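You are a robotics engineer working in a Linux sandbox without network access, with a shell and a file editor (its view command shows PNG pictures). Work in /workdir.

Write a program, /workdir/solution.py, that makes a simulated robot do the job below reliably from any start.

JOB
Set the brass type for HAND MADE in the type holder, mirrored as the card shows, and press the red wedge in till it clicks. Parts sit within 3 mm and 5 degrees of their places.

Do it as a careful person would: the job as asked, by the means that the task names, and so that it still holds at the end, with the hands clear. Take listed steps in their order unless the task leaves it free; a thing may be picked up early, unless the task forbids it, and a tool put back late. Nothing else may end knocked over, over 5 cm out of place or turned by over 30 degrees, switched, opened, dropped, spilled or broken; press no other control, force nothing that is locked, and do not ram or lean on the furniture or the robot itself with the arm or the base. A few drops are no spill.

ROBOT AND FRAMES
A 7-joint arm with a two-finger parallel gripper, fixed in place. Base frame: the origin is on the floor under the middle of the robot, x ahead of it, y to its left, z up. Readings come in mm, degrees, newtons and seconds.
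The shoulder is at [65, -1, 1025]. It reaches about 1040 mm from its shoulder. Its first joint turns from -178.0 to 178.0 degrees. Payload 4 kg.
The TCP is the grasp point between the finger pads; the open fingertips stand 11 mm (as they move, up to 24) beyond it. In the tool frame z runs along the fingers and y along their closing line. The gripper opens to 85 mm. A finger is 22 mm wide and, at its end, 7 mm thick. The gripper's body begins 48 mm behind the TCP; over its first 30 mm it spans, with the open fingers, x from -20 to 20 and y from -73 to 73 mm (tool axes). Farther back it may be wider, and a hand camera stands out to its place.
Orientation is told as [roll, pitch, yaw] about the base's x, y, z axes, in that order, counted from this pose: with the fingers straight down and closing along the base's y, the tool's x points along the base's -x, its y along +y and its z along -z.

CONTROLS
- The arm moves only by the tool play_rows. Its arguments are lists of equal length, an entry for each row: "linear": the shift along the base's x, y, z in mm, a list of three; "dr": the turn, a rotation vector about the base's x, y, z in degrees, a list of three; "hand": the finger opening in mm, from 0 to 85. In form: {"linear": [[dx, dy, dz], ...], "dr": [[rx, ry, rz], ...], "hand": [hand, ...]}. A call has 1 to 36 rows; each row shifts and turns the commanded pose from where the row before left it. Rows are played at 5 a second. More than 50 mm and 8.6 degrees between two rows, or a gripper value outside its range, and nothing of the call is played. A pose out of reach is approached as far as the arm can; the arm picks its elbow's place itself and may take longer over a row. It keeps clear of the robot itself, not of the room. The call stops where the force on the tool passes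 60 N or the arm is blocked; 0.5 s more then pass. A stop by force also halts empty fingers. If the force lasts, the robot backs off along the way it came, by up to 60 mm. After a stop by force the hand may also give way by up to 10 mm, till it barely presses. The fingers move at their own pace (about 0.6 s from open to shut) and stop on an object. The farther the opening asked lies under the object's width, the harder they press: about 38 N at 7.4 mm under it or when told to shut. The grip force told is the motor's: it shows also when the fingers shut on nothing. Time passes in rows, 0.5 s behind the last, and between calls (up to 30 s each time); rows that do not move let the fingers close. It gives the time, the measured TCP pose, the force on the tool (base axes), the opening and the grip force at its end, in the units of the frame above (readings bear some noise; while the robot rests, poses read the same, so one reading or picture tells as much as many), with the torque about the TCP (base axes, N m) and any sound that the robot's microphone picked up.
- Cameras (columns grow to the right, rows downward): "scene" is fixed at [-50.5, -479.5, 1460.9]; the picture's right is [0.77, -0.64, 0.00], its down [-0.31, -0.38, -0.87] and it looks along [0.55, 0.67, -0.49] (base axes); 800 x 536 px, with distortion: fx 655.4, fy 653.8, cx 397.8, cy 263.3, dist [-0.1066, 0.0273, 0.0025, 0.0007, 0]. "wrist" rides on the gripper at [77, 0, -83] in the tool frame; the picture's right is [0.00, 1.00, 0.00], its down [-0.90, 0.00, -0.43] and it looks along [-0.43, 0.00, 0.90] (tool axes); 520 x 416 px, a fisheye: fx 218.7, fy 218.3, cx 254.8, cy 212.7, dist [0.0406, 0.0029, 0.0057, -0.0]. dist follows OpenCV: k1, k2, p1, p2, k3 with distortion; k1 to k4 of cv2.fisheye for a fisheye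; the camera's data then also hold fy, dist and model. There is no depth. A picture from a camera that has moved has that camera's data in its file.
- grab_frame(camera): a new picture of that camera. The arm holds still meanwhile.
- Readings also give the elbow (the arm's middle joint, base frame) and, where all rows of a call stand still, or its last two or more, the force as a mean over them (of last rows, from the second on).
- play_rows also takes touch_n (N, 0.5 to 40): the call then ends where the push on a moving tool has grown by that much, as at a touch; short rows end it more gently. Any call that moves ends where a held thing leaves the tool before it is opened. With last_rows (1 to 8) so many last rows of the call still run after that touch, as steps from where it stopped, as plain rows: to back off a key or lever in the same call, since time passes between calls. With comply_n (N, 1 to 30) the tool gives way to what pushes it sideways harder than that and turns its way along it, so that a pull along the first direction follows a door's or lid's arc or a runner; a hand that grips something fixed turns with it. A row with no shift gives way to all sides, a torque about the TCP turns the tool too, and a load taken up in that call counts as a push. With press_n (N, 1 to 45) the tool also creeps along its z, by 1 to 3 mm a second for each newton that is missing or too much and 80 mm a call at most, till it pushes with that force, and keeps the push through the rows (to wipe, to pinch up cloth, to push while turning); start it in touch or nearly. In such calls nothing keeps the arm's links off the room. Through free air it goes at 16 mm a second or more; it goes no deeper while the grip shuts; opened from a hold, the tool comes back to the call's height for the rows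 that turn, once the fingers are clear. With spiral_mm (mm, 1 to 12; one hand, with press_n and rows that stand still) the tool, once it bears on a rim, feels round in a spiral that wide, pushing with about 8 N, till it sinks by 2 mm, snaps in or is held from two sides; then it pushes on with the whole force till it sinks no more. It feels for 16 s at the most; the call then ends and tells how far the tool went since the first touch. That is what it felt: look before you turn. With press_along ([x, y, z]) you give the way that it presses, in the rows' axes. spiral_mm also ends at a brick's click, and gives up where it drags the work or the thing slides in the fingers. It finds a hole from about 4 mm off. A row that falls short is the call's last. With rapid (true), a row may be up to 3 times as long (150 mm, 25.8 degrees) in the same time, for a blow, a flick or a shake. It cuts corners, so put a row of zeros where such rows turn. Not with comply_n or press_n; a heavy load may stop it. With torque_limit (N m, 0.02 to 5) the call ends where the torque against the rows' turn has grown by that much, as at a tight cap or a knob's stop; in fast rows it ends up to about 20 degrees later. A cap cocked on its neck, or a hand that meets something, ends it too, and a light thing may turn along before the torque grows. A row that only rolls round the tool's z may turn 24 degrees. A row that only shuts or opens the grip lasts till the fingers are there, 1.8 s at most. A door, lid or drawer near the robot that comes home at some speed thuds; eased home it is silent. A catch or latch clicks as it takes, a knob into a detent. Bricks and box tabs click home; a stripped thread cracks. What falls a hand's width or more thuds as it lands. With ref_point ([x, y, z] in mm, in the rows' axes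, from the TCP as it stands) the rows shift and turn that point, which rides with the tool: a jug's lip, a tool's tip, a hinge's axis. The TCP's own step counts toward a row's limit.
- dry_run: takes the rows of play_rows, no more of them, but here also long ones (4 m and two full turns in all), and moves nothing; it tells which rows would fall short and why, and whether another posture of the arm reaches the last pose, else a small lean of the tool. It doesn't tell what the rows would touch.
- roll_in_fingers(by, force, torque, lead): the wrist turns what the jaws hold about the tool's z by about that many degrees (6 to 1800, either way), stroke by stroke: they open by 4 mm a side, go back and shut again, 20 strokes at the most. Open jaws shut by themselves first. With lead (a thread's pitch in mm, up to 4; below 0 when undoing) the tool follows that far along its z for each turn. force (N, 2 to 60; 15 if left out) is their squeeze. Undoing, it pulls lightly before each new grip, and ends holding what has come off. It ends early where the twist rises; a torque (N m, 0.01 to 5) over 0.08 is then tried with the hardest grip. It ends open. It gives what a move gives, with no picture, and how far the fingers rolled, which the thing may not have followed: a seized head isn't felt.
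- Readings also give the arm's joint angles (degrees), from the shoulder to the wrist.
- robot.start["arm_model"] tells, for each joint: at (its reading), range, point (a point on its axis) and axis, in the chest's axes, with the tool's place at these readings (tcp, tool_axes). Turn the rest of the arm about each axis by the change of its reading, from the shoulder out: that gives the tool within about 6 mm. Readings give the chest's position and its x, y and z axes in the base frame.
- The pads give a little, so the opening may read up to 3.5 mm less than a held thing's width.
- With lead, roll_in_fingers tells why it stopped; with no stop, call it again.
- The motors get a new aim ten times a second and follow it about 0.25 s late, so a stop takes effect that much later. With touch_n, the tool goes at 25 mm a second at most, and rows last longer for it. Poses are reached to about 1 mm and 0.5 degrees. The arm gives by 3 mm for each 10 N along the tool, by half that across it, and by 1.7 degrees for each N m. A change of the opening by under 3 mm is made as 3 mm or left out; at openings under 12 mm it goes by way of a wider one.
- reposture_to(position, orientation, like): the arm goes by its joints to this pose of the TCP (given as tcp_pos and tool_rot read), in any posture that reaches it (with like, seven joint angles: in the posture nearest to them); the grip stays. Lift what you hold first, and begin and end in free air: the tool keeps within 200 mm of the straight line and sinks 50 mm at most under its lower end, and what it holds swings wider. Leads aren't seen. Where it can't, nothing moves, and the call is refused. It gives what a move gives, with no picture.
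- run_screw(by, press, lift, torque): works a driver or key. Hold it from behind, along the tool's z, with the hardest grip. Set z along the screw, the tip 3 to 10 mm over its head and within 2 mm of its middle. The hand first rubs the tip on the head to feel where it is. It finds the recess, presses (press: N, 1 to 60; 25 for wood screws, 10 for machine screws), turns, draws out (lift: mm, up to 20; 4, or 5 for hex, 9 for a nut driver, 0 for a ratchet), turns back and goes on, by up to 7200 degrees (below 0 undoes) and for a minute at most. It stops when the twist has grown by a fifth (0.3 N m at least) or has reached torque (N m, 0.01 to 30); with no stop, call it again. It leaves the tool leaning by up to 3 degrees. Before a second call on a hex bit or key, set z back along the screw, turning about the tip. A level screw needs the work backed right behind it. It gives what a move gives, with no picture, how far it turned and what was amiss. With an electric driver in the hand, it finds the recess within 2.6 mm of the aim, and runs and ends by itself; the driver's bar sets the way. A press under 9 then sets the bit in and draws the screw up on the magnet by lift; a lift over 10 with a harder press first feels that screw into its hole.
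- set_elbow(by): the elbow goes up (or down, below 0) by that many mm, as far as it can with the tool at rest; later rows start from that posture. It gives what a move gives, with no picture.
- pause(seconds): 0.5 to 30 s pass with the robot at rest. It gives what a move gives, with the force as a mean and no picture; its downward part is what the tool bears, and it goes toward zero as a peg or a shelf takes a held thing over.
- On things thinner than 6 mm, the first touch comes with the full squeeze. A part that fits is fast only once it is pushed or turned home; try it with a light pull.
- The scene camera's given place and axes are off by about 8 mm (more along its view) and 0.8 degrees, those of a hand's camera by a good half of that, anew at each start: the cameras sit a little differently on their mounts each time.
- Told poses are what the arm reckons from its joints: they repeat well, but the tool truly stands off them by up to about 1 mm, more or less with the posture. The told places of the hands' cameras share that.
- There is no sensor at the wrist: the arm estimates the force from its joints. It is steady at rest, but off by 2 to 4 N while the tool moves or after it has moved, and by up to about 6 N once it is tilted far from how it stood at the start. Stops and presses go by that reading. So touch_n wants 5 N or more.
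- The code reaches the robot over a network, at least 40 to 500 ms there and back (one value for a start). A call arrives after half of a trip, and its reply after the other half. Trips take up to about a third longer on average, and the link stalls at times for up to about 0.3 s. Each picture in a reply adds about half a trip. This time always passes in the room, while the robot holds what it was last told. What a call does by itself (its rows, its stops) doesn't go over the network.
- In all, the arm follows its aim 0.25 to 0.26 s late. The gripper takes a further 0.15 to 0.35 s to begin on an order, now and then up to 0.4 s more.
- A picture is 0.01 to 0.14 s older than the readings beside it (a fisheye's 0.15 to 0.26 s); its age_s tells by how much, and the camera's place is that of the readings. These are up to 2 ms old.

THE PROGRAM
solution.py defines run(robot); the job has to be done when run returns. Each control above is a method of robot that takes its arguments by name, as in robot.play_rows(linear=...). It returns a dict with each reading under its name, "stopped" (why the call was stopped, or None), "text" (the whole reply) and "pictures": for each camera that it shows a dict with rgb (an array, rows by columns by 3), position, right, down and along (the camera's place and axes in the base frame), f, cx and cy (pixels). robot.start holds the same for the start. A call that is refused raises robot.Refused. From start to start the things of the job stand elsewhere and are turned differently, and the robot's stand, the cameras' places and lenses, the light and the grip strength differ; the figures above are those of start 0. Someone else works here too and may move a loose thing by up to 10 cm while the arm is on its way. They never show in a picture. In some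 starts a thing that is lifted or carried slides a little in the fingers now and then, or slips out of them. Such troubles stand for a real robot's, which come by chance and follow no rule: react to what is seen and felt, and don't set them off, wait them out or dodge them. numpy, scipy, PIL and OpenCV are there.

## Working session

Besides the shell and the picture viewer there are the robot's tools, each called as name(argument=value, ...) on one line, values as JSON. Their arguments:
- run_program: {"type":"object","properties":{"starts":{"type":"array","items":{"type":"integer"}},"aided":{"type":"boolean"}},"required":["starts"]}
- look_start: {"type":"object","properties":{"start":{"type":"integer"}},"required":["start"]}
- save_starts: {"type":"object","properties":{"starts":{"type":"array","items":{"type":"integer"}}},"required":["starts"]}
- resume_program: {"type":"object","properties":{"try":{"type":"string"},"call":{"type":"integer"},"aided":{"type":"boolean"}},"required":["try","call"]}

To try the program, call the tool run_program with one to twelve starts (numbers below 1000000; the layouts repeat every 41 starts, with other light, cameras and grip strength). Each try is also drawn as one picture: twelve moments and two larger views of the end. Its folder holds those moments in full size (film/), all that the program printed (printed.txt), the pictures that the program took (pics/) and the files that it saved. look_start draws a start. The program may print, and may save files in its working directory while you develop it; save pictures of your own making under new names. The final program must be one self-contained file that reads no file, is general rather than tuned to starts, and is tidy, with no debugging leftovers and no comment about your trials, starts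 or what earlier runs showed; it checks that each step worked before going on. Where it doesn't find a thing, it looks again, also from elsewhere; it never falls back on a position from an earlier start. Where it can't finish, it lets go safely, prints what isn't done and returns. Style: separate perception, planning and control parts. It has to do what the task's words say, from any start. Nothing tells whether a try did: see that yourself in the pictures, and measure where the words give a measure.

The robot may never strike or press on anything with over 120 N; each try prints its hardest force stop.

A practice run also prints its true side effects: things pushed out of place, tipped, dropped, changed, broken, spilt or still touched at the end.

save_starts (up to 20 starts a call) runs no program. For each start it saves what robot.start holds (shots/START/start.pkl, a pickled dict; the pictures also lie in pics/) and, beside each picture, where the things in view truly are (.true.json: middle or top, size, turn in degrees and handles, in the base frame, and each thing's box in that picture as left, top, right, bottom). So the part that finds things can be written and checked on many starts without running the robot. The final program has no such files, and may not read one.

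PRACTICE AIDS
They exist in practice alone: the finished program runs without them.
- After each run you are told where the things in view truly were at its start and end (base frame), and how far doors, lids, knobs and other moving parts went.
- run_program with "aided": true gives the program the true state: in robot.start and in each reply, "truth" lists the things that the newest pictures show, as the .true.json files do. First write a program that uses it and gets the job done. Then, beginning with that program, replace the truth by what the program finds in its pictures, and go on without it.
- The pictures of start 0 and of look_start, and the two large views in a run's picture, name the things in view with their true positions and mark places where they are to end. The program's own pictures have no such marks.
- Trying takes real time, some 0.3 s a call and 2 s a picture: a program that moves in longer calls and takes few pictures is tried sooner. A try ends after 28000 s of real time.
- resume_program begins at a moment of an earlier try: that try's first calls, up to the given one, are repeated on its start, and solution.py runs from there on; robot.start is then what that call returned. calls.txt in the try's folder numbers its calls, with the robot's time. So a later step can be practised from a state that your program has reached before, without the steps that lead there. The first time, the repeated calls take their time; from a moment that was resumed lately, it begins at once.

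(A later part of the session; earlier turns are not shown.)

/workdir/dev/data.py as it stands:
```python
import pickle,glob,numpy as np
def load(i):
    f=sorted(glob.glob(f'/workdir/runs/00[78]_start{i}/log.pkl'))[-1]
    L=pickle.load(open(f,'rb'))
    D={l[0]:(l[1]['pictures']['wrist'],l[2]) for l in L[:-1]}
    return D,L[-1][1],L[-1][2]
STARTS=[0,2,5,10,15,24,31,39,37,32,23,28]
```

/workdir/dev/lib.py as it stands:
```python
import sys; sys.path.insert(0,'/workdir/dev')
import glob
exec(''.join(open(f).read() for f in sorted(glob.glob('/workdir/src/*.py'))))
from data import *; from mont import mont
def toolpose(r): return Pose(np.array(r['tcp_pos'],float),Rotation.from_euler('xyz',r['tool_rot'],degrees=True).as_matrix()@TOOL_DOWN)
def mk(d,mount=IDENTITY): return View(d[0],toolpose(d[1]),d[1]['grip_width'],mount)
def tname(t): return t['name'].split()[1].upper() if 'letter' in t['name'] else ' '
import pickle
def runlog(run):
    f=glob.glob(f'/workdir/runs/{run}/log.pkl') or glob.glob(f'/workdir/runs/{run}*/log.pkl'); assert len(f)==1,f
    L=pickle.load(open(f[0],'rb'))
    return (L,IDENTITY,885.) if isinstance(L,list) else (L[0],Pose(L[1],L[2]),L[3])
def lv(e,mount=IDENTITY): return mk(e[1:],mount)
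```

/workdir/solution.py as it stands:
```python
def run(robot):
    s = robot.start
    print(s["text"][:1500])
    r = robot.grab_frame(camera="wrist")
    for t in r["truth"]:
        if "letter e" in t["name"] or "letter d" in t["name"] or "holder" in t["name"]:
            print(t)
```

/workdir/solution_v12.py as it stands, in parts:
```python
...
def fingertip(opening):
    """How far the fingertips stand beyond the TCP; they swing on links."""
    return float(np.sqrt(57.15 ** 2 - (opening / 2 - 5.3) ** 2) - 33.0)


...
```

resume_program(try="035_start188", call=173, aided=true)

```text
start 188: the program ran to its end; ended at 313 s after 1 calls; force stops 0; side effects: type is still touched; picture: runs/037_start188/film.png
truly, at the start (base frame, mm): type holder middle [391.0, 5.0, 903.0], turned -81.0 degrees; letter h type block middle [493.0, 323.0, 902.0], turned -99.0 degrees; letter a type block middle [460.0, 440.0, 902.0], turned 82.0 degrees; letter n type block middle [559.0, 364.0, 902.0], turned -106.0 degrees; letter d type block middle [427.0, 281.0, 902.0], turned -100.0 degrees; blank type block middle [515.0, 428.0, 900.0], turned -97.0 degrees; letter m type block middle [537.0, 258.0, 902.0], turned -105.0 degrees; letter a type block middle [504.0, 375.0, 902.0], turned -98.0 degrees; letter d type block middle [570.0, 417.0, 902.0], turned 75.0 degrees; letter e type block middle [438.0, 334.0, 902.0], turned -14.0 degrees; locking wedge middle [331.0, 336.0, 893.0], turned -48.0 degrees; setting card middle [581.0, -20.0, 945.0], turned -89.0 degrees; letter l type block middle [482.0, 270.0, 902.0], turned 80.0 degrees; letter k type block middle [548.0, 311.0, 902.0], turned -98.0 degrees; type tray middle [498.0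, 349.0, 889.0], turned -102.0 degrees; letter t type block middle [449.0, 387.0, 902.0], turned -105.0 degrees
truly, at the end (base frame, mm): type holder middle [391.0, 5.0, 903.0], turned -81.0 degrees; letter h type block middle [393.0, -9.0, 923.0], turned -81.0 degrees; letter a type block middle [379.0, 80.0, 923.0], turned -81.0 degrees; letter n type block middle [388.0, 21.0, 923.0], turned -81.0 degrees; letter d type block middle [386.0, 36.0, 923.0], turned -81.0 degrees; blank type block middle [383.0, 49.0, 921.0], turned -81.0 degrees; letter m type block middle [381.0, 63.0, 923.0], turned -81.0 degrees; letter a type block middle [390.0, 6.0, 923.0], turned -81.0 degrees; letter d type block middle [376.0, 95.0, 923.0], turned -81.0 degrees; letter e type block middle [374.0, 109.0, 928.0], turned -81.0 degrees; locking wedge middle [331.0, 336.0, 893.0], turned -48.0 degrees; letter l type block middle [482.0, 270.0, 902.0], turned 80.0 degrees; setting card middle [581.0, -20.0, 945.0], turned -89.0 degrees; letter k type block middle [548.0, 311.0, 902.0], turned -98.0 degrees; type tray middle [498.0, 349.0, 889.0], turned -102.0 degrees; letter t type block middle [449.0, 387.0, 902.0], turned -105.0 degrees
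clock: 312.1
tcp_pos: [373.8, 114.7, 947.6]
tool_rot: [0.0, 0.3, -80.9]
ft_force: [0.7, 2.6, -2.7]
mean force: [0.78, 2.31, -2.64]
moment: [0.13, -0.22, 0.22]
grip_width: 16.8
grip_force: 38.1
joint angles: [56.8, 12.3, 44.4, 115.8, -10.7, 55.8, 92.1]
elbow: [117.0, 75.1, 1435.0]
joints allow a turn about the tool's z of: [330.0, -90.0]
chest position: [-0.1, 0.2, 1024.8]
chest axes: [[1.0, 0.0, 0.0], [0.0, 1.0, -0.0001], [0.0, 0.0001, 1.0]]
{'name': 'type holder', 'centre': [391.0, 5.0, 903.0], 'size': [298.0, 52.0, 36.0], 'yaw': -81.0, 'tilt': 0, 'foot_top_z': [885.0, 921.0]}
{'name': 'letter d type block', 'centre': [386.0, 36.0, 923.0], 'size': [15.0, 17.0, 23.0], 'yaw': -81.0, 'tilt': 0, 'foot_top_z': [911.0, 934.0]}
{'name': 'letter d type block', 'centre': [376.0, 95.0, 923.0], 'size': [15.0, 17.0, 23.0], 'yaw': -81.0, 'tilt': 0, 'foot_top_z': [911.0, 934.0]}
{'name': 'letter e type block', 'centre': [374.0, 109.0, 928.0], 'size': [13.0, 17.0, 23.0], 'yaw': -81.0, 'tilt': 0, 'foot_top_z': [916.0, 940.0]}
```

resume_program(try="035_start188", call=174, aided=true)

```text
start 188: the program ran to its end; ended at 314 s after 1 calls; force stops 0; side effects: none; picture: runs/038_start188/film.png
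truly, at the start (base frame, mm): type holder middle [391.0, 5.0, 903.0], turned -81.0 degrees; letter h type block middle [493.0, 323.0, 902.0], turned -99.0 degrees; letter a type block middle [460.0, 440.0, 902.0], turned 82.0 degrees; letter n type block middle [559.0, 364.0, 902.0], turned -106.0 degrees; letter d type block middle [427.0, 281.0, 902.0], turned -100.0 degrees; blank type block middle [515.0, 428.0, 900.0], turned -97.0 degrees; letter m type block middle [537.0, 258.0, 902.0], turned -105.0 degrees; letter a type block middle [504.0, 375.0, 902.0], turned -98.0 degrees; letter d type block middle [570.0, 417.0, 902.0], turned 75.0 degrees; letter e type block middle [438.0, 334.0, 902.0], turned -14.0 degrees; locking wedge middle [331.0, 336.0, 893.0], turned -48.0 degrees; setting card middle [581.0, -20.0, 945.0], turned -89.0 degrees; letter l type block middle [482.0, 270.0, 902.0], turned 80.0 degrees; letter k type block middle [548.0, 311.0, 902.0], turned -98.0 degrees; type tray middle [498.0, 349.0, 889.0], turned -102.0 degrees; letter t type block middle [449.0, 387.0, 902.0], turned -105.0 degrees
truly, at the end (base frame, mm): type holder middle [391.0, 5.0, 903.0], turned -81.0 degrees; letter h type block middle [393.0, -9.0, 923.0], turned -81.0 degrees; letter a type block middle [379.0, 80.0, 923.0], turned -81.0 degrees; letter n type block middle [388.0, 21.0, 923.0], turned -81.0 degrees; letter d type block middle [386.0, 36.0, 923.0], turned -81.0 degrees; blank type block middle [383.0, 49.0, 921.0], turned -81.0 degrees; letter m type block middle [381.0, 63.0, 923.0], turned -81.0 degrees; letter a type block middle [390.0, 6.0, 923.0], turned -81.0 degrees; letter d type block middle [376.0, 95.0, 923.0], turned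 -81.0 degrees; letter e type block middle [373.0, 119.0, 917.0], turned 99.0 degrees; locking wedge middle [331.0, 336.0, 893.0], turned -48.0 degrees; letter l type block middle [482.0, 270.0, 902.0], turned 80.0 degrees; setting card middle [581.0, -20.0, 945.0], turned -89.0 degrees; letter k type block middle [548.0, 311.0, 902.0], turned -98.0 degrees; type tray middle [498.0, 349.0, 889.0], turned -102.0 degrees; letter t type block middle [449.0, 387.0, 902.0], turned -105.0 degrees
clock: 313.9
tcp_pos: [374.4, 113.9, 947.6]
tool_rot: [0.0, 0.2, -80.9]
ft_force: [0.0, 0.7, -3.4]
mean force: [0.02, 1.14, -3.13]
moment: [-0.03, -0.21, 0.26]
grip_width: 32.0
grip_force: 0.1
joint angles: [56.6, 12.4, 44.5, 115.8, -10.7, 55.8, 92.3]
elbow: [118.0, 75.1, 1435.0]
joints allow a turn about the tool's z of: [330.0, -90.0]
chest position: [-0.1, 0.1, 1024.8]
chest axes: [[1.0, 0.0, 0.0], [0.0, 1.0, 0.0], [0.0, 0.0, 1.0]]
{'name': 'type holder', 'centre': [391.0, 5.0, 903.0], 'size': [298.0, 52.0, 36.0], 'yaw': -81.0, 'tilt': 0, 'foot_top_z': [885.0, 921.0]}
{'name': 'letter d type block', 'centre': [386.0, 36.0, 923.0], 'size': [15.0, 17.0, 23.0], 'yaw': -81.0, 'tilt': 0, 'foot_top_z': [911.0, 934.0]}
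{'name': 'letter d type block', 'centre': [376.0, 95.0, 923.0], 'size': [15.0, 17.0, 23.0], 'yaw': -81.0, 'tilt': 0, 'foot_top_z': [911.0, 934.0]}
{'name': 'letter e type block', 'centre': [373.0, 119.0, 917.0], 'size': [13.0, 17.0, 23.0], 'yaw': 99.0, 'tilt': 90, 'foot_top_z': [911.0, 924.0]}
```

```bash
cd /workdir && ls; grep -n "GRIP_HEIGHT *=" -r . --include=*.py | awk -F: '{print $1": "$3}' | sed 's/#.*//' | sort | uniq | awk '{print}' | sed -n '1,400p' | awk -F'[/_]' '{k=$3; if(k!=p) print; p=k}' | head -50; cat build.sh; cat dev/inject.py
```

```text
build.sh
dev
lay.py
pics
runs
shots
solution.py
solution_v12.py
src
src_bak1
src_bak2
start0
./runs/014_start0/solution.py: GRIP_HEIGHT = 7.5       
./runs/015_start0/solution.py: GRIP_HEIGHT = 7.5       
./runs/016_start10/solution.py: GRIP_HEIGHT = 7.5       
./runs/017_start2/solution.py: GRIP_HEIGHT = 7.5       
./runs/018_start11/solution.py: GRIP_HEIGHT = 7.5       
./runs/019_start11/solution.py: GRIP_HEIGHT = 7.5       
./runs/020_start37/solution.py: GRIP_HEIGHT = 7.5       
./runs/021_start42/solution.py: GRIP_HEIGHT = 7.5       
./runs/022_start76/solution.py: GRIP_HEIGHT = 7.5       
./runs/023_start18/solution.py: GRIP_HEIGHT = 7.5       
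./runs/024_start17/solution.py: GRIP_HEIGHT = 7.5       
./runs/025_start24/solution.py: GRIP_HEIGHT = 7.5       
./runs/026_start24/solution.py: GRIP_HEIGHT = 7.5       
./runs/027_start24/solution.py: GRIP_HEIGHT = 7.5       
./runs/028_start24/solution.py: GRIP_HEIGHT = 7.5       
./runs/029_start25/solution.py: GRIP_HEIGHT = 7.5       
./runs/030_start27/solution.py: GRIP_HEIGHT = 7.5       
./runs/031_start29/solution.py: GRIP_HEIGHT = 7.5       
./runs/032_start27/solution.py: GRIP_HEIGHT = 7.5       
./runs/033_start27/solution.py: GRIP_HEIGHT = 7.5       
./runs/034_start149/solution.py: GRIP_HEIGHT = 7.5       
./runs/035_start188/solution.py: GRIP_HEIGHT = 7.5       
./solution_v12.py: GRIP_HEIGHT = 7.5       
./src/e_plan.py: GRIP_HEIGHT = 7.5       
./src_bak1/e_plan.py: GRIP_HEIGHT = 7.5       
./src_bak2/e_plan.py: GRIP_HEIGHT = 7.5       
#!/bin/bash
cd /workdir
if [ "$1" = final ]; then cat src/*.py > solution.py; else cat src/*.py dev/spy.py dev/wrap.py > solution.py; fi
if [ "$1" = resume ]; then python -c "
import pickle; L=pickle.load(open('runs/$2/log.pkl','rb')); print('RESUME =',(L[1].tolist(),L[2].tolist(),float(L[3])))" >> solution.py; fi
if [ -n "$EXTRA" ]; then cat $EXTRA >> solution.py; fi
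python -c "exec(open('/workdir/solution.py').read())"


_pick=Typesetter.pick
_rng=[None]; _count=[0]
def _pick2(self,move):
    move=_pick(self,move); name=move.part.name
    if _rng[0] is None: _rng[0]=np.random.default_rng(int(abs(self.arm.mount.p[0])*1e4))
    r=_rng[0]
    if _count[0]<4 and r.random()<0.45:
        _count[0]+=1
        arm=self.arm; goal=raised(move.drop(self.scene),self.bench)
        way=[arm.aim]+way_through([arm.aim,raised(arm.aim,self.bench),goal],26.,8.)[:34]; way+=[way[-1]]*2
        rows=rows_along(way,SHUT); n=len(rows['hand']); k=int(r.integers(1,n-1)) if r.random()<0.5 else max(n-int(r.integers(2,7)),1)
        rows['hand']=[0.0]*k+[32.0]*(n-k)
        arm.note(arm.robot.play_rows(**rows)); arm.aim=arm.pose; arm.hand=AJAR
        raise Trouble(f'INJECTED drop of {name} at {k}/{n}')
    return move
Typesetter.pick=_pick2
```

```bash
cd /workdir && cat dev/spy.py dev/wrap.py; for r in 001 003 005 008 010 012 013; do f=$(ls -d runs/${r}_* | head -1); echo "== $f"; grep -n -i "grip_h\|GRASP_\|tip.*foot\|foot.*tip\|seat" $f/solution.py | head -6; done; grep -n "def part_in_slot" -A28 src/b_view.py; grep -n "def read_row" -A25 src/b_view.py; grep -n "^class Part" -A75 src/b_view.py
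```

```text
import pickle, sys as _sys
LOG=[]; WAYS=[]; SEEN={}
class Spy:
    def __init__(s,r):
        s.r=r; s.start=r.start; s.Refused=r.Refused; s.last=r.start; s.now=None; s.up(r.start); s.tag=''; s.n=0; s.f=open('trace.txt','w')
    def up(s,x):
        if 'truth' in x: s.now=x['truth']; SEEN.update({t['name']:t for t in s.now})
    def __getattr__(s,n):
        def f(**k):
            fr=_sys._getframe(1); who=[]
            while fr and len(who)<5 and fr.f_code.co_name!='run': who.append(fr.f_code.co_name); fr=fr.f_back
            x=getattr(s.r,n)(**k); s.up(x); s.n+=1
            if n=='grab_frame':
                LOG.append((f'c{s.n} '+(s.tag or '<'.join(who[1:3])),x['pictures']['wrist'],s.last,x.get('truth')))
                s.f.write(f'{s.n} picture {len(LOG)-1} {"<".join(who)}\n')
            else:
                if n=='play_rows': WAYS.append((s.n,s.last['tcp_pos'],s.last['tool_rot'],k['linear'],k['dr'],x['grip_width'],x['stopped']))
                if 'tcp_pos' in x: s.last=x
                o={a:b for a,b in k.items() if a not in('linear','dr','hand')}
                if 'linear' in k: o=f"n{len(k['linear'])} d{np.sum(k['linear'],0).round(1)} r{np.sum(k['dr'],0).round(0)} h{k['hand'][-1]:.0f} {o}"
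                t='; '.join(l for l in x['text'].split('\n') if not l.startswith(('chest','elbow','truth','joints allow')))
                s.f.write(f'{s.n} {n} {"<".join(who[1:])} {o} | {t}\n')
            s.f.flush()
            return x
        return f


_T=Typesetter
def _truth(sp,p,kind=None):
    c=[t for t in (sp.now or []) if 'centre' in t and 'size' in t and (kind is None or kind in t['name'])]
    return min(c,key=lambda t:apart(t['centre'],p)) if c else None
def run(robot):
    import traceback
    sp=Spy(robot); job=Typesetter(sp); job.MOST_SETBACKS=10; g=globals(); D=sp.f
    def dbg(*a): D.write('# '+' '.join(str(x) for x in a)+'\n'); D.flush()
    def fmt(p): return 'None' if p is None else f"{p.kind!r} {p.middle.round(1)} z{p.pose.R[:,2].round(1)} yaw{p.pose.yaw:.1f} fl{p.floor:.1f} s{p.score:.2f}"
    def hook(name,show,obj=None):
        f=getattr(obj,name) if obj else g[name]
        def w(*a,**k):
            r=f(*a,**k); dbg(name,show(r,*a,**k)); return r
        setattr(obj,name,w) if obj else g.__setitem__(name,w)
    hook('bench_height',lambda r,*a:round(r,1))
    hook('calibrate_mount',lambda r,*a,**k:(r[0].p.round(2),Rotation.from_matrix(r[0].R).as_rotvec(degrees=True).round(2),round(r[1],2),len(r[2]),np.percentile(r[2],[50,75,100]).round(2)))
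    hook('fit_holder',lambda r,v,h,*a:None if r is None else (r.p.round(2),round(r.yaw,2),'moved',h.into(r.p).round(2)))
    hook('part_in_slot',lambda r,v,p,k:(k,None if r is None else (p.into(r.pose.p).round(1),round(r.score,2))))
    hook('touch_holder',lambda r,*a:(round(r,2),round(job.bench+r,2)),job)
    hook('inspect',lambda r,p,k:(p.round(),k,fmt(r)),job)
    hook('take_stock',lambda r,*a:(len(job.scene.row),'; '.join(fmt(p) for p in job.scene.loose)),job)
    hook('pick',lambda r,m:(fmt(r.part),'d',(r.part.middle-m.part.middle).round(1),'slot' if r.goal is None else r.goal.p.round(),'pitch',round(np.degrees(np.arcsin(r.pick.R[2,0]))),'w',job.arm.opening),job)
    hook('feel',lambda r,*a:round(r,1),job.arm)
    hook('drag',lambda r,m:(fmt(r.part),(r.goal.p-r.part.pose.p).round()),job)
    if 'RESUME' in g:
        job.arm.mount=Pose(np.array(RESUME[0]),np.array(RESUME[1])); job.bench=RESUME[2]; job.calibrated=True; job.depth_readings=[16.9]
        if job.arm.opening>6 and sp.start['grip_force']>5: job.arm.hand=SHUT
        elif job.arm.opening<60: job.arm.hand=AJAR
    import builtins
    def pr(*a):
        import sys
        builtins.print(f'[c{sp.n}]',*a); dbg('PRINT',*a)
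        if sys.exc_info()[0] not in (None,Trouble): builtins.print(traceback.format_exc()[-900:])
    g['print']=pr
    try:
        job.run()
    finally:
        pickle.dump((LOG,job.arm.mount.p,job.arm.mount.R,job.bench,WAYS,SEEN),open('log.pkl','wb'))
== 
== 
== runs/005_start0
== runs/008_start23
== runs/010_start0
531:    """The camera's true seat on the hand, from letters that were seen from several sides.
== runs/012_start2
531:    """The camera's true seat on the hand, from letters that were seen from several sides.
== runs/013_start0
531:    """The camera's true seat on the hand, from letters that were seen from several sides.
441:def part_in_slot(view, place, kind):
442-    if kind == WEDGE:
443-        return wedge_in_slot(view, place)
444-    return blank_in_slot(view, place) if kind == BLANK else letter_in_slot(view, place, kind)
445-
446-
447-def wedge_in_slot(view, place):
448-    """The wedge, if its knob shows over its place."""
449-    knob = colour_middle([view], place.out([0, 0, KNOB_TOP - 2]), red, 8.0)
450-    on, around = (view.sample(red(view), knob + circle(radius, 0)) for radius in (4, 18))
451-    if on.min() - np.median(around) > 0.25 and apart(knob, place.p) < 3.5:
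452-        return Part(WEDGE, Pose(at_height(knob, place.p[2]), place.R))
453-    return None
454-
455-
456-def letter_in_slot(view, place, letter):
457-    """That letter, the right way round, at its place or a little farther along the slot."""
458-    best = letter_guesses(view, place @ Pose.level([-2, 0, FACE_HEIGHT], 0), 4.5)[0]
459-    x, y, _ = place.into(best.pose.p)
460-    turned = wrap(best.pose.yaw - place.yaw, 180 if letter in TWO_WAY else 360)
461-    if best.kind == letter and best.score > 0.55 and abs(y) < 2.0 and abs(turned) < 15:
462-        return Part(letter, place @ Pose.level([x, 0, 0], 0), best.score)
463-    return None
464-
465-
466-def blank_in_slot(view, place):
467-    """The blank, if plain brass fills its place."""
468-    top = place.out(grid(span(2.5, 0.5), span(6.5, 0.5), BODY_HEIGHT))
469-    rails = place.out(grid(span(2.5, 0.5), [-19, -17, 17, 19], SLOT_DEPTH))
427:def read_row(views, holder):
428-    """The blocks that stand in the slot as the text wants them, from the handle's end on."""
429-    row, edge = [], SLOT_LENGTH / 2
430-    for kind in TEXT:
431-        place = holder @ Pose.level([edge - WIDTH[kind] / 2, 0, -SLOT_DEPTH], 0)
432-        view = min(views, key=lambda view: view.slant(place.p))
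433-        found = part_in_slot(view, place, kind)
434-        if found is None:
435-            break
436-        row.append(found)
437-        edge = holder.into(found.pose.p)[0] - WIDTH[kind] / 2
438-    return row
439-
440-
441-def part_in_slot(view, place, kind):
442-    if kind == WEDGE:
443-        return wedge_in_slot(view, place)
444-    return blank_in_slot(view, place) if kind == BLANK else letter_in_slot(view, place, kind)
445-
446-
447-def wedge_in_slot(view, place):
448-    """The wedge, if its knob shows over its place."""
449-    knob = colour_middle([view], place.out([0, 0, KNOB_TOP - 2]), red, 8.0)
450-    on, around = (view.sample(red(view), knob + circle(radius, 0)) for radius in (4, 18))
451-    if on.min() - np.median(around) > 0.25 and apart(knob, place.p) < 3.5:
452-        return Part(WEDGE, Pose(at_height(knob, place.p[2]), place.R))
117:class Part:
118-    """A block or the wedge as it was seen; score is the share of the picture that it explains."""
119-    kind: str
120-    pose: Pose
121-    score: float = 1.0
122-
123-    @property
124-    def name(self):
125-        return name_of(self.kind)
126-
127-    @property
128-    def height(self):
129-        return {WEDGE: KNOB_TOP, BLANK: BODY_HEIGHT}.get(self.kind, FACE_HEIGHT)
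130-
131-    @property
132-    def middle(self):
133-        return self.pose.out([0, 0, self.height / 2])
134-
135-    @property
136-    def body(self):
137-        """The middle of what the pads can hold."""
138-        return self.pose.out([0, 0, (TAPER_TOP + FOOT_TOP) / 2]) if self.kind == WEDGE else self.middle
139-
140-    @property
141-    def corners(self):
142-        return self.pose.out(np.vstack([rectangle(WIDTH[self.kind], DEPTH, z) for z in (0, self.height)]))
143-
144-    @property
145-    def floor(self):
146-        return float(self.corners[:, 2].min())
147-
148-    @property
149-    def upright(self):
150-        return self.pose.R[2, 2] > 0.98
151-
152-    @property
153-    def flat(self):
154-        """Whether it rests on one of its faces."""
155-        return np.abs(self.pose.R[2]).max() > 0.98
156-
157-    def moved_to(self, spot):
158-        """The part as it is turned, resting with its middle over a spot."""
159-        return replace(self, pose=self.pose.shifted(spot - at_height(self.middle, self.floor)))
160-
161-
162-def walls(lower, upper):
163-    return [np.array([lower[k - 1], lower[k], upper[k], upper[k - 1]]) for k in range(4)]
164-
165-
166-def stroke_outlines(letter):
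167-    """The letter's face as convex pieces."""
168-    half = np.array([WIDTH[letter] / 2 - STROKE, (LETTER_HEIGHT - STROKE) / 2])
169-    pieces = []
170-    for stroke in GLYPHS[letter]:
171-        corners = np.column_stack([np.array(stroke) * half, np.zeros(len(stroke))])
172-        for a, b in zip(corners, corners[1:]):
173-            square = np.abs(b - a)[:2].min() < 1e-6
174-            pen = rectangle(STROKE, STROKE, FACE_HEIGHT) if square else circle(0.52 * STROKE, FACE_HEIGHT, 8)
175-            pieces.append(np.vstack([a + pen, b + pen]))
176-    return pieces
177-
178-
179-class Shape:
180-    """A part as patches of one colour each: a convex body, and a crown (letter or knob) on it."""
181-
182-    def __init__(self, kind):
183-        width = WIDTH[kind]
184-        self.height = FOOT_TOP if kind == WEDGE else BODY_HEIGHT
185-        top, bottom = rectangle(width, DEPTH, self.height), rectangle(width, DEPTH, 0)
186-        self.crown, self.face = [], []
187-        if kind == WEDGE:
188-            waist, bottom = rectangle(width, DEPTH, TAPER_TOP), rectangle(width - 4, DEPTH - 2, 0)
189-            self.body = walls(bottom, waist) + walls(waist, top) + [bottom[::-1], top]
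190-            self.crown = [[np.vstack([circle(NECK_RADIUS, FOOT_TOP), circle(NECK_RADIUS, NECK_TOP)])],
191-                          [np.vstack([circle(KNOB_RADIUS, NECK_TOP), circle(KNOB_RADIUS, KNOB_TOP - 0.4)])]]
192-            self.face = [circle(KNOB_RADIUS - 0.8, KNOB_TOP)]ls: cannot access 'runs/001_*': No such file or directory
grep: /solution.py: No such file or directory
ls: cannot access 'runs/003_*': No such file or directory
grep: /solution.py: No such file or directory
```

```bash
cd /workdir && cat > solution.py <<'E'
import numpy as np
def run(robot):
    rng=np.random.default_rng(1)
    ax=np.array([np.cos(np.radians(-81)),np.sin(np.radians(-81)),0]); UP=np.array([0,0,1.])
    aim=np.array(robot.start['tcp_pos'],float); st={'r':robot.start,'aim':aim}
    def go(p,hand,n=2,step=2.0):
        d=p-st['aim']; k=max(int(np.ceil(np.linalg.norm(d)/step)),1)
        rows=[(d/k).tolist()]*k+[[0,0,0]]*n
        st['r']=robot.play_rows(linear=rows,dr=[[0,0,0]]*len(rows),hand=[hand]*len(rows)); st['aim']=p
    def E():
        t=[t for t in robot.grab_frame(camera='wrist')['truth'] if 'letter e' in t['name']][0]
        return t
    snug=np.array([373.9,114.4,947.4])
    for mode in ['unload']*24+['plain']*24:
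        over=rng.uniform(0.3,2.2) if mode=='unload' else rng.uniform(0.4,1.4)
        h=rng.uniform(-1,1)
        go(snug-3*ax+h*UP,0.); go(snug+over*ax+h*UP,0.)
        p=np.array(st['r']['tcp_pos']); lean=(st['aim']-p)@ax
        if mode=='unload': go(p-0.4*ax,0.,1)
        go(st['aim'],32.)
        t=E(); c=np.array(t['centre'])
        print(mode,f'h{h:.1f} over{over:.1f} lean{lean:.1f} gap {(np.array([374.3,109.2,0])-c)@ax:.1f} tilt',t['tilt'],c)
        if t['tilt']>5: break
        p=np.array([c[0],c[1],942.5])-5.5*ax
        go(p,32.); go(p,0.)
        go(p+5*UP,0.)
E
```

```text
(no output)
```

resume_program(try="035_start188", call=172, aided=true)

```text
start 188: the program ran to its end; ended at 841 s after 360 calls; force stops 0; side effects: type is still touched; picture: runs/039_start188/film.png
truly, at the start (base frame, mm): type holder middle [391.0, 5.0, 903.0], turned -81.0 degrees; letter h type block middle [493.0, 323.0, 902.0], turned -99.0 degrees; letter a type block middle [460.0, 440.0, 902.0], turned 82.0 degrees; letter n type block middle [559.0, 364.0, 902.0], turned -106.0 degrees; letter d type block middle [427.0, 281.0, 902.0], turned -100.0 degrees; blank type block middle [515.0, 428.0, 900.0], turned -97.0 degrees; letter m type block middle [537.0, 258.0, 902.0], turned -105.0 degrees; letter a type block middle [504.0, 375.0, 902.0], turned -98.0 degrees; letter d type block middle [570.0, 417.0, 902.0], turned 75.0 degrees; letter e type block middle [438.0, 334.0, 902.0], turned -14.0 degrees; locking wedge middle [331.0, 336.0, 893.0], turned -48.0 degrees; setting card middle [581.0, -20.0, 945.0], turned -89.0 degrees; letter l type block middle [482.0, 270.0, 902.0], turned 80.0 degrees; letter k type block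 middle [548.0, 311.0, 902.0], turned -98.0 degrees; type tray middle [498.0, 349.0, 889.0], turned -102.0 degrees; letter t type block middle [449.0, 387.0, 902.0], turned -105.0 degrees
truly, at the end (base frame, mm): type holder middle [389.0, 5.0, 903.0], turned -79.0 degrees; letter h type block middle [392.0, -9.0, 923.0], turned -79.0 degrees; letter a type block middle [375.0, 80.0, 923.0], turned -79.0 degrees; letter n type block middle [386.0, 22.0, 923.0], turned -79.0 degrees; letter d type block middle [384.0, 36.0, 923.0], turned -79.0 degrees; blank type block middle [381.0, 49.0, 921.0], turned -79.0 degrees; letter m type block middle [378.0, 63.0, 923.0], turned -79.0 degrees; letter a type block middle [389.0, 6.0, 923.0], turned -79.0 degrees; letter d type block middle [373.0, 95.0, 923.0], turned -79.0 degrees; letter e type block middle [369.0, 110.0, 927.0], turned -80.0 degrees; locking wedge middle [331.0, 336.0, 893.0], turned -48.0 degrees; letter l type block middle [482.0, 270.0, 902.0], turned 80.0 degrees; setting card middle [581.0, -20.0, 945.0], turned -89.0 degrees; letter k type block middle [548.0, 311.0, 902.0], turned -98.0 degrees; type tray middle [498.0, 349.0, 889.0], turned -102.0 degrees; letter t type block middle [449.0, 387.0, 902.0], turned -105.0 degrees
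ean1.3 gap -0.2 tilt 0 [374. 109. 923.]
unload h-0.1 over0.9 lean1.1 gap 0.8 tilt 0 [374. 110. 923.]
unload h-0.2 over0.6 lean1.1 gap -0.2 tilt 0 [374. 109. 923.]
unload h-0.5 over0.7 lean1.2 gap 0.8 tilt 0 [374. 110. 923.]
unload h-0.4 over1.7 lean2.3 gap 0.8 tilt 0 [374. 110. 923.]
unload h1.0 over1.2 lean1.6 gap 0.8 tilt 0 [374. 110. 923.]
unload h0.4 over2.1 lean2.6 gap 1.0 tilt 0 [373. 110. 923.]
unload h-0.4 over1.3 lean1.5 gap 0.8 tilt 0 [374. 110. 923.]
unload h0.9 over0.6 lean1.9 gap 2.0 tilt 0 [373. 111. 923.]
unload h-0.8 over1.3 lean2.3 gap 0.8 tilt 0 [374. 110. 923.]
unload h0.6 over1.5 lean2.5 gap 1.0 tilt 0 [373. 110. 923.]
unload h0.8 over1.5 lean3.1 gap 1.0 tilt 0 [373. 110. 923.]
unload h0.1 over0.4 lean1.8 gap 1.0 tilt 0 [373. 110. 923.]
unload h-0.9 over1.2 lean2.5 gap 1.0 tilt 0 [373. 110. 923.]
unload h0.7 over1.5 lean2.9 gap 0.0 tilt 0 [373. 109. 923.]
unload h-0.5 over1.4 lean2.7 gap 1.0 tilt 0 [373. 110. 923.]
unload h0.0 over1.9 lean3.0 gap 0.0 tilt 0 [373. 109. 923.]
unload h0.5 over1.3 lean2.6 gap 1.0 tilt 0 [373. 110. 923.]
plain h0.6 over0.5 lean2.0 gap 0.0 tilt 0 [373. 109. 923.]
plain h0.6 over1.1 lean2.5 gap 0.2 tilt 0 [372. 109. 923.]
plain h0.6 over0.6 lean1.9 gap 0.0 tilt 0 [373. 109. 923.]
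plain h-0.8 over0.6 lean2.4 gap 0.0 tilt 0 [373. 109. 923.]
plain h0.7 over1.3 lean3.2 gap 0.0 tilt 0 [373. 109. 923.]
plain h-0.1 over1.3 lean2.4 gap 0.2 tilt 0 [372. 109. 923.]
plain h-1.0 over0.7 lean2.4 gap 0.2 tilt 0 [372. 109. 923.]
plain h0.4 over1.0 lean2.4 gap 1.1 tilt 0 [372. 110. 923.]
plain h-0.4 over1.2 lean3.5 gap 0.2 tilt 0 [372. 109. 923.]
plain h0.3 over0.6 lean2.5 gap 1.3 tilt 0 [371. 110. 923.]
plain h0.9 over1.2 lean3.3 gap 1.1 tilt 0 [372. 110. 923.]
plain h-0.0 over0.6 lean3.1 gap 0.2 tilt 0 [372. 109. 923.]
plain h-0.2 over1.3 lean3.7 gap 0.3 tilt 0 [371. 109. 923.]
plain h-1.0 over1.0 lean3.5 gap 0.3 tilt 0 [371. 109. 923.]
plain h0.8 over1.1 lean3.5 gap 2.3 tilt 0 [371. 111. 923.]
plain h0.8 over1.2 lean4.0 gap 0.3 tilt 0 [371. 109. 923.]
plain h-0.5 over1.1 lean3.9 gap 0.3 tilt 0 [371. 109. 923.]
plain h-0.6 over1.2 lean4.0 gap 0.3 tilt 0 [371. 109. 923.]
plain h-0.9 over1.2 lean3.6 gap 1.5 tilt 0 [370. 110. 923.]
plain h-0.7 over1.2 lean4.6 gap 0.5 tilt 0 [370. 109. 923.]
plain h-0.4 over0.8 lean3.8 gap 0.5 tilt 0 [370. 109. 923.]
plain h-0.6 over1.1 lean4.0 gap 0.5 tilt 0 [370. 109. 923.]
plain h-1.0 over0.8 lean4.0 gap 0.5 tilt 0 [370. 109. 923.]
plain h-0.2 over0.7 lean4.3 gap 2.5 tilt 0 [370. 111. 923.]
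```

```bash
cd /workdir && python3 - <<'E'
import glob,re
import numpy as np
sh=[];ln=[];un=0;tot=0
for f in sorted(glob.glob('runs/*/trace.txt')):
    L=open(f).read().split('\n')
    for i,l in enumerate(L):
        if 'feel<' in l and 'set_in_slot' in l and L[i+1].startswith('# feel'):
            sh.append((float(L[i+1].split()[2]),f))
        if 'grip<set_in_slot' in l and ' h32' in l:
            tot+=1; un+= 'grip<set_in_slot' in L[i-1]
s=np.array([a for a,b in sh]); print(len(s),np.percentile(s,[0,5,25,50,75,95,99,100]))
print([(a,b[5:-10]) for a,b in sh if a>1.2])
print('unloaded',un,'of',tot)
g=[]
for f in sorted(glob.glob('runs/*/trace.txt')):
    for l in open(f):
        m=re.match(r"# part_in_slot \('(.)', \(array\(\[(.*?),",l)
        if m: g.append(float(m[2]))
print(len(g),np.percentile(g,[0,1,5,25,50,75,95,100]))
E
```

```text
406 [-1.1   -0.475 -0.1    0.1    0.4    0.7   22.69  24.7  ]
[(1.4, '018_start31'), (24.7, '023_start18'), (24.3, '023_start18'), (24.5, '023_start18'), (24.3, '023_start18'), (22.5, '023_start18'), (22.5, '023_start18'), (22.7, '023_start18'), (22.5, '023_start18')]
unloaded 42 of 398
1093 [-4.2 -2.  -1.2 -0.5  0.2  0.3  0.3  1. ]
```

```bash
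cd /workdir && cp solution_v12.py solution.py && cat > dev/slides.py <<'E'
from lib import *
import os
out=[]
for f in sorted(glob.glob('/workdir/runs/*/log.pkl')):
    run=f.split('/')[-2]
    try: L,m,b=runlog(run)
    except Exception as e: continue
    for e in L:
        if len(e)<4 or not e[3] or 'check_holder' not in e[0]: continue
        tool=toolpose(e[2]); w=e[2]['grip_width']
        if w<6 or w>25: continue
        c=[t for t in e[3] if 'block' in t['name'] and 'centre' in t and np.linalg.norm(np.array(t['centre'])-tool.out([0,0,20]))<25]
        if not c: continue
        t=c[0]; tip=tool.out([0,0,fingertip(w)])[2]
        out.append((run,t['name'][:8],round(tip-t['foot_top_z'][0],1),t['tilt'],round(float(np.degrees(np.arcsin(tool.R[2,0]))))))
a=np.array([o[2] for o in out]); print(len(a),np.percentile(a,[0,5,25,50,75,95,100]))
for o in out:
    if o[2]>9 or o[3]>3: print(o)
E
cd dev && python3 slides.py; cd .. ; grep -l "left the tool" runs/*/printed.txt runs/*/trace.txt 2>/dev/null | tr '\n' ' '; grep -n "7\.5\|11\.0\|10\.5" runs/005_start0/solution.py runs/008_start23/solution.py | head
```

```text
65 [ 4.8   7.02  7.7   8.2   8.9  11.24 12.4 ]
('023_start18', 'letter a', np.float64(9.9), 1, 0)
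('023_start18', 'letter d', np.float64(9.4), 1, 0)
('023_start20', 'letter a', np.float64(9.2), 0, 0)
('023_start21', 'letter a', np.float64(9.4), 1, 0)
('023_start21', 'letter n', np.float64(11.4), 0, 0)
('023_start21', 'blank ty', np.float64(10.0), 0, -6)
('026_start24', 'letter d', np.float64(9.2), 0, 6)
('029_start25', 'letter a', np.float64(9.4), 1, 0)
('029_start25', 'letter n', np.float64(9.9), 1, 6)
('029_start25', 'letter m', np.float64(10.6), 1, 0)
('029_start25', 'letter d', np.float64(11.9), 1, 12)
('029_start25', 'letter e', np.float64(9.4), 1, 0)
('029_start29', 'letter h', np.float64(7.1), 179, 0)
('029_start29', 'letter h', np.float64(12.4), 180, 0)
('029_start29', 'letter h', np.float64(11.7), 180, 0)
runs/009_start0/printed.txt runs/015_start0/printed.txt runs/018_start37/printed.txt runs/019_start37/printed.txt runs/020_start37/printed.txt runs/021_start55/printed.txt runs/021_start69/printed.txt runs/021_start71/printed.txt runs/023_start21/printed.txt runs/034_start162/printed.txt runs/035_start191/printed.txt runs/015_start0/trace.txt runs/016_start2/trace.txt runs/018_start37/trace.txt runs/019_start37/trace.txt runs/020_start37/trace.txt runs/021_start55/trace.txt runs/021_start69/trace.txt runs/021_start71/trace.txt runs/023_start18/trace.txt runs/023_start21/trace.txt runs/026_start24/trace.txt runs/027_start24/trace.txt 
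```

```bash
cd /workdir && sed -n 176,226p runs/034_start161/calls.txt | awk '{printf "%s:%s:%s  ", $1,$2,$4}'; echo; cat runs/034_start161/printed.txt; ls runs | tr '\n' ' '
```

```text
176:314.4:play_rows  177:314.5:grab_frame  178:315.7:play_rows  179:317.8:play_rows  180:319.5:play_rows  181:323.3:play_rows  182:326.8:play_rows  183:330.6:play_rows  184:332.3:play_rows  185:335.2:play_rows  186:341.8:reposture_to  187:346.4:play_rows  188:346.6:grab_frame  189:349.0:play_rows  190:349.1:grab_frame  191:351.5:play_rows  192:351.7:grab_frame  193:354.0:play_rows  194:354.2:grab_frame  195:356.7:play_rows  196:356.9:grab_frame  197:362.3:play_rows  198:362.5:grab_frame  199:364.5:play_rows  200:364.7:grab_frame  201:366.5:play_rows  202:366.7:grab_frame  203:369.2:play_rows  204:369.3:grab_frame  205:371.3:play_rows  206:371.5:grab_frame  207:375.5:play_rows  208:375.6:grab_frame  209:377.6:play_rows  210:377.8:grab_frame  211:379.9:play_rows  212:380.1:grab_frame  213:381.7:dry_run  214:385.6:play_rows  215:385.7:grab_frame  216:386.9:play_rows  217:389.2:play_rows  218:390.9:play_rows  219:394.6:play_rows  220:398.1:play_rows  221:401.9:play_rows  222:403.6:play_rows  223:406.5:play_rows  224:413.1:reposture_to  225:417.6:play_rows  226:417.8:grab_frame  
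Setback: a pose was out of reach.
Setback: a pose was out of reach.
The type is set and the wedge has clicked in.
004_start15 005_start0 006_start0 007_start0 007_start10 007_start15 007_start2 007_start24 007_start31 007_start39 007_start5 008_start23 008_start28 008_start32 008_start37 009_start0 010_start0 010_start2 011_start2 012_start2 013_start0 014_start0 015_start0 016_start10 016_start15 016_start2 016_start5 017_start2 017_start22 017_start32 017_start5 018_start11 018_start23 018_start31 018_start37 019_start11 019_start13 019_start28 019_start37 020_start37 021_start42 021_start47 021_start49 021_start55 021_start69 021_start71 021_start76 021_start77 022_start76 022_start85 022_start86 022_start89 022_start91 022_start94 022_start98 022_start99 023_start18 023_start19 023_start20 023_start21 024_start17 025_start24 025_start25 025_start27 025_start29 026_start24 027_start24 028_start24 029_start25 029_start27 029_start29 030_start27 031_start29 032_start27 033_start27 034_start149 034_start156 034_start157 034_start161 034_start162 034_start163 035_start188 035_start189 035_start191 035_start193 035_start205 035_start218 036_start188 037_start188 038_start188 039_start188 
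```

```bash
cd /workdir && cat > solution.py <<'E'
def run(robot):
    print(robot.start["text"][:1500])
E
```

```text
(no output)
```

resume_program(try="034_start161", call=219)

```text
start 161: the program ran to its end; ended at 395 s after 0 calls; force stops 0; side effects: type wedge is still touched; picture: runs/040_start161/film.png
truly, at the start (base frame, mm): type holder middle [396.0, 194.0, 903.0], turned -38.0 degrees; letter h type block middle [227.0, 460.0, 902.0], turned -27.0 degrees; letter a type block middle [105.0, 464.0, 902.0], turned 154.0 degrees; letter n type block middle [208.0, 535.0, 902.0], turned -34.0 degrees; letter d type block middle [246.0, 384.0, 902.0], turned -28.0 degrees; blank type block middle [133.0, 513.0, 900.0], turned -25.0 degrees; letter m type block middle [302.0, 482.0, 902.0], turned -33.0 degrees; letter a type block middle [180.0, 486.0, 902.0], turned -26.0 degrees; letter d type block middle [161.0, 562.0, 902.0], turned 147.0 degrees; letter e type block middle [199.0, 411.0, 902.0], turned 58.0 degrees; locking wedge middle [281.0, 182.0, 893.0], turned -72.0 degrees; letter l type block middle [274.0, 433.0, 902.0], turned 152.0 degrees; letter t type block middle [152.0, 438.0, 902.0], turned -33.0 degrees; type tray middle [204.0, 473.0, 889.0], turned -30.0 degrees; letter k type block middle [255.0, 509.0, 902.0], turned -26.0 degrees; setting card middle [528.0, 288.0, 945.0], turned -45.0 degrees
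truly, at the end (base frame, mm): type holder middle [396.0, 194.0, 903.0], turned -38.0 degrees; letter h type block middle [407.0, 185.0, 923.0], turned -38.0 degrees; letter a type block middle [395.0, 195.0, 923.0], turned -38.0 degrees; letter n type block middle [383.0, 205.0, 923.0], turned -38.0 degrees; letter d type block middle [372.0, 214.0, 923.0], turned -38.0 degrees; blank type block middle [361.0, 222.0, 921.0], turned -38.0 degrees; letter m type block middle [350.0, 231.0, 923.0], turned -38.0 degrees; letter a type block middle [336.0, 241.0, 923.0], turned -38.0 degrees; letter d type block middle [324.0, 251.0, 923.0], turned -38.0 degrees; letter e type block middle [313.0, 260.0, 923.0], turned -38.0 degrees; locking wedge middle [263.0, 284.0, 958.0], turned 161.0 degrees; letter l type block middle [274.0, 433.0, 902.0], turned 152.0 degrees; letter t type block middle [152.0, 438.0, 902.0], turned -33.0 degrees; type tray middle [204.0, 473.0, 889.0], turned -30.0 degrees; letter k type block middle [255.0, 509.0, 902.0], turned -26.0 degrees; setting card middle [528.0, 288.0, 945.0], turned -45.0 degrees
truly, parts that move: gauge lift key slides from 0 (shut) to 16 (open) mm: -0 at the start, -0 to -0 on the way, -0 at the end; hot stamping press ram slides from 0 (shut) to 65 (open) mm: -0 at the start, -0 to -0 on the way, -0 at the end; burnisher switch turns from 0 (shut) to 50 (open) degrees: -0 at the start, -0 to -0 on the way, -0 at the end; burnishing wheel turns from 0 (shut) to 360 (open) degrees: 0 at the start, 0 to 0 on the way, 0 at the end; gauge foot slides from 0 (shut) to 16 (open) mm: -0 at the start, -0 to -0 on the way, -0 at the end
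clock: 394.6
tcp_pos: [256.5, 286.7, 978.2]
tool_rot: [0.3, -2.7, -19.5]
ft_force: [-1.4, -0.5, -0.3]
moment: [-0.03, -0.12, 0.04]
grip_width: 17.2
grip_force: 35.5
joint angles: [175.2, -27.8, 95.7, 111.5, 32.8, 69.1, 68.8]
elbow: [251.1, -4.0, 1400.0]
out of reach, approached as far as the arm can: row 14 (row 14: joint 1 at its end (1 is at the shoulder); short by 12.0 mm and 8.0 degrees)
joints allow a turn about the tool's z of: [240.0, -110.0]
chest position: [0.2, 0.1, 1024.8]
chest axes: [[1.0, 0.0, 0.0], [0.0, 1.0, 0.0], [0.0, 0.0, 1.0]]
```

```bash
cd /workdir && cp solution_v12.py solution.py; grep -h "out of reach" runs/*/trace.txt | cut -c1-520 | head -12
```

```text
35 play_rows go n25 d[-209.5  285.5  -20. ] r[  0.   0. 170.] h40 {} | clock: 63.5; tcp_pos: [210.8, 665.6, 993.8]; tool_rot: [0.3, 0.3, -60.7]; ft_force: [0.5, 0.7, 0.5]; moment: [0.04, -0.07, -0.09]; grip_width: 40.1; grip_force: 0.1; joint angles: [77.4, 66.6, 11.1, 2.2, -10.8, 110.8, 42.4]; out of reach, approached as far as the arm can: row 23 (row 23: joint 4 at its end (1 is at the shoulder); short by 14.0 mm and 6.0 degrees)
41 play_rows go n12 d[ 194.4 -270.9   23.5] r[ 0.  0. 10.] h0 {} | clock: 70.5; tcp_pos: [211.1, 664.3, 998.9]; tool_rot: [0.4, 0.4, -60.8]; ft_force: [-1.1, 0.6, 0.6]; moment: [0.08, -0.24, -0.14]; grip_width: 0.0; grip_force: 31.1; joint angles: [77.2, 66.5, 10.6, 1.4, -10.5, 111.5, 42.3]; out of reach, approached as far as the arm can: row 1 (row 1: joint 4 at its end (1 is at the shoulder); short by 19.0 mm and 0.0 degrees)
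13 play_rows go<calibrate n24 d[ 292.5  838.5 -222.7] r[ -8. -30.  89.] h85 {} | clock: 25.3; tcp_pos: [767.6, 424.6, 946.2]; tool_rot: [20.7, -10.0, -39.6]; ft_force: [1.3, 0.0, 0.3]; moment: [-0.23, 0.42, -0.17]; grip_width: 85.3; grip_force: 0.1; joint angles: [31.8, 72.5, 4.5, 2.6, -2.2, 82.1, 110.8]; out of reach, approached as far as the arm can: row 19 (row 19: joint 4 at its end (1 is at the shoulder); short by 38.0 mm and 4.0 degrees)
# PRINT Setback: a pose was out of reach.
13 play_rows go<calibrate n18 d[-599.8  203.  -243.2] r[-22.   7. -85.] h85 {} | clock: 23.1; tcp_pos: [136.8, -97.8, 959.6]; tool_rot: [11.9, -4.0, -165.9]; ft_force: [0.2, 0.0, -1.9]; moment: [0.02, -0.04, 0.0]; grip_width: 85.3; grip_force: 0.0; joint angles: [-6.1, -28.4, 7.1, 143.5, 17.6, 64.0, 19.3]; out of reach, approached as far as the arm can: row 12 (row 12: the arm would meet the robot's body; short by 24.0 mm and 3.0 degrees)
# PRINT Setback: a pose was out of reach.
15 play_rows go<travel<survey n25 d[-37.8 590.5 162.5] r[  7.   9. 169.] h85 {} | clock: 26.9; tcp_pos: [136.7, -97.9, 959.6]; tool_rot: [11.7, -4.1, -165.8]; ft_force: [0.0, 0.1, -2.3]; moment: [0.02, -0.05, -0.02]; grip_width: 84.8; grip_force: 0.1; joint angles: [-6.0, -28.3, 7.4, 143.4, 17.6, 64.1, 19.5]; out of reach, approached as far as the arm can: row 2 (row 2: the arm would meet the robot's body; short by 28.0 mm and 8.0 degrees)
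# PRINT Setback: a pose was out of reach.
17 play_rows go<travel<survey n24 d[ 27.6 662.  162.5] r[  8.   9. 162.] h85 {} | clock: 30.7; tcp_pos: [136.7, -97.9, 959.6]; tool_rot: [11.7, -4.1, -165.8]; ft_force: [0.0, 0.0, -2.1]; moment: [0.03, -0.06, -0.01]; grip_width: 85.3; grip_force: 0.0; joint angles: [-6.0, -28.3, 7.4, 143.4, 17.6, 64.1, 19.5]; out of reach, approached as far as the arm can: row 2 (row 2: the arm would meet the robot's body; short by 32.0 mm and 8.0 degrees)
# PRINT Setback: a pose was out of reach.
19 play_rows go<travel<survey n25 d[-39.8 630.6 162.5] r[  7.   9. 169.] h85 {} | clock: 34.5; tcp_pos: [136.7, -97.9, 959.6]; tool_rot: [11.7, -4.1, -165.8]; ft_force: [0.1, 0.0, -2.2]; moment: [0.03, -0.04, -0.02]; grip_width: 85.3; grip_force: 0.1; joint angles: [-6.0, -28.3, 7.4, 143.4, 17.6, 64.1, 19.5]; out of reach, approached as far as the arm can: row 2 (row 2: the arm would meet the robot's body; short by 30.0 mm and 8.0 degrees)
# PRINT Setback: a pose was out of reach.
```

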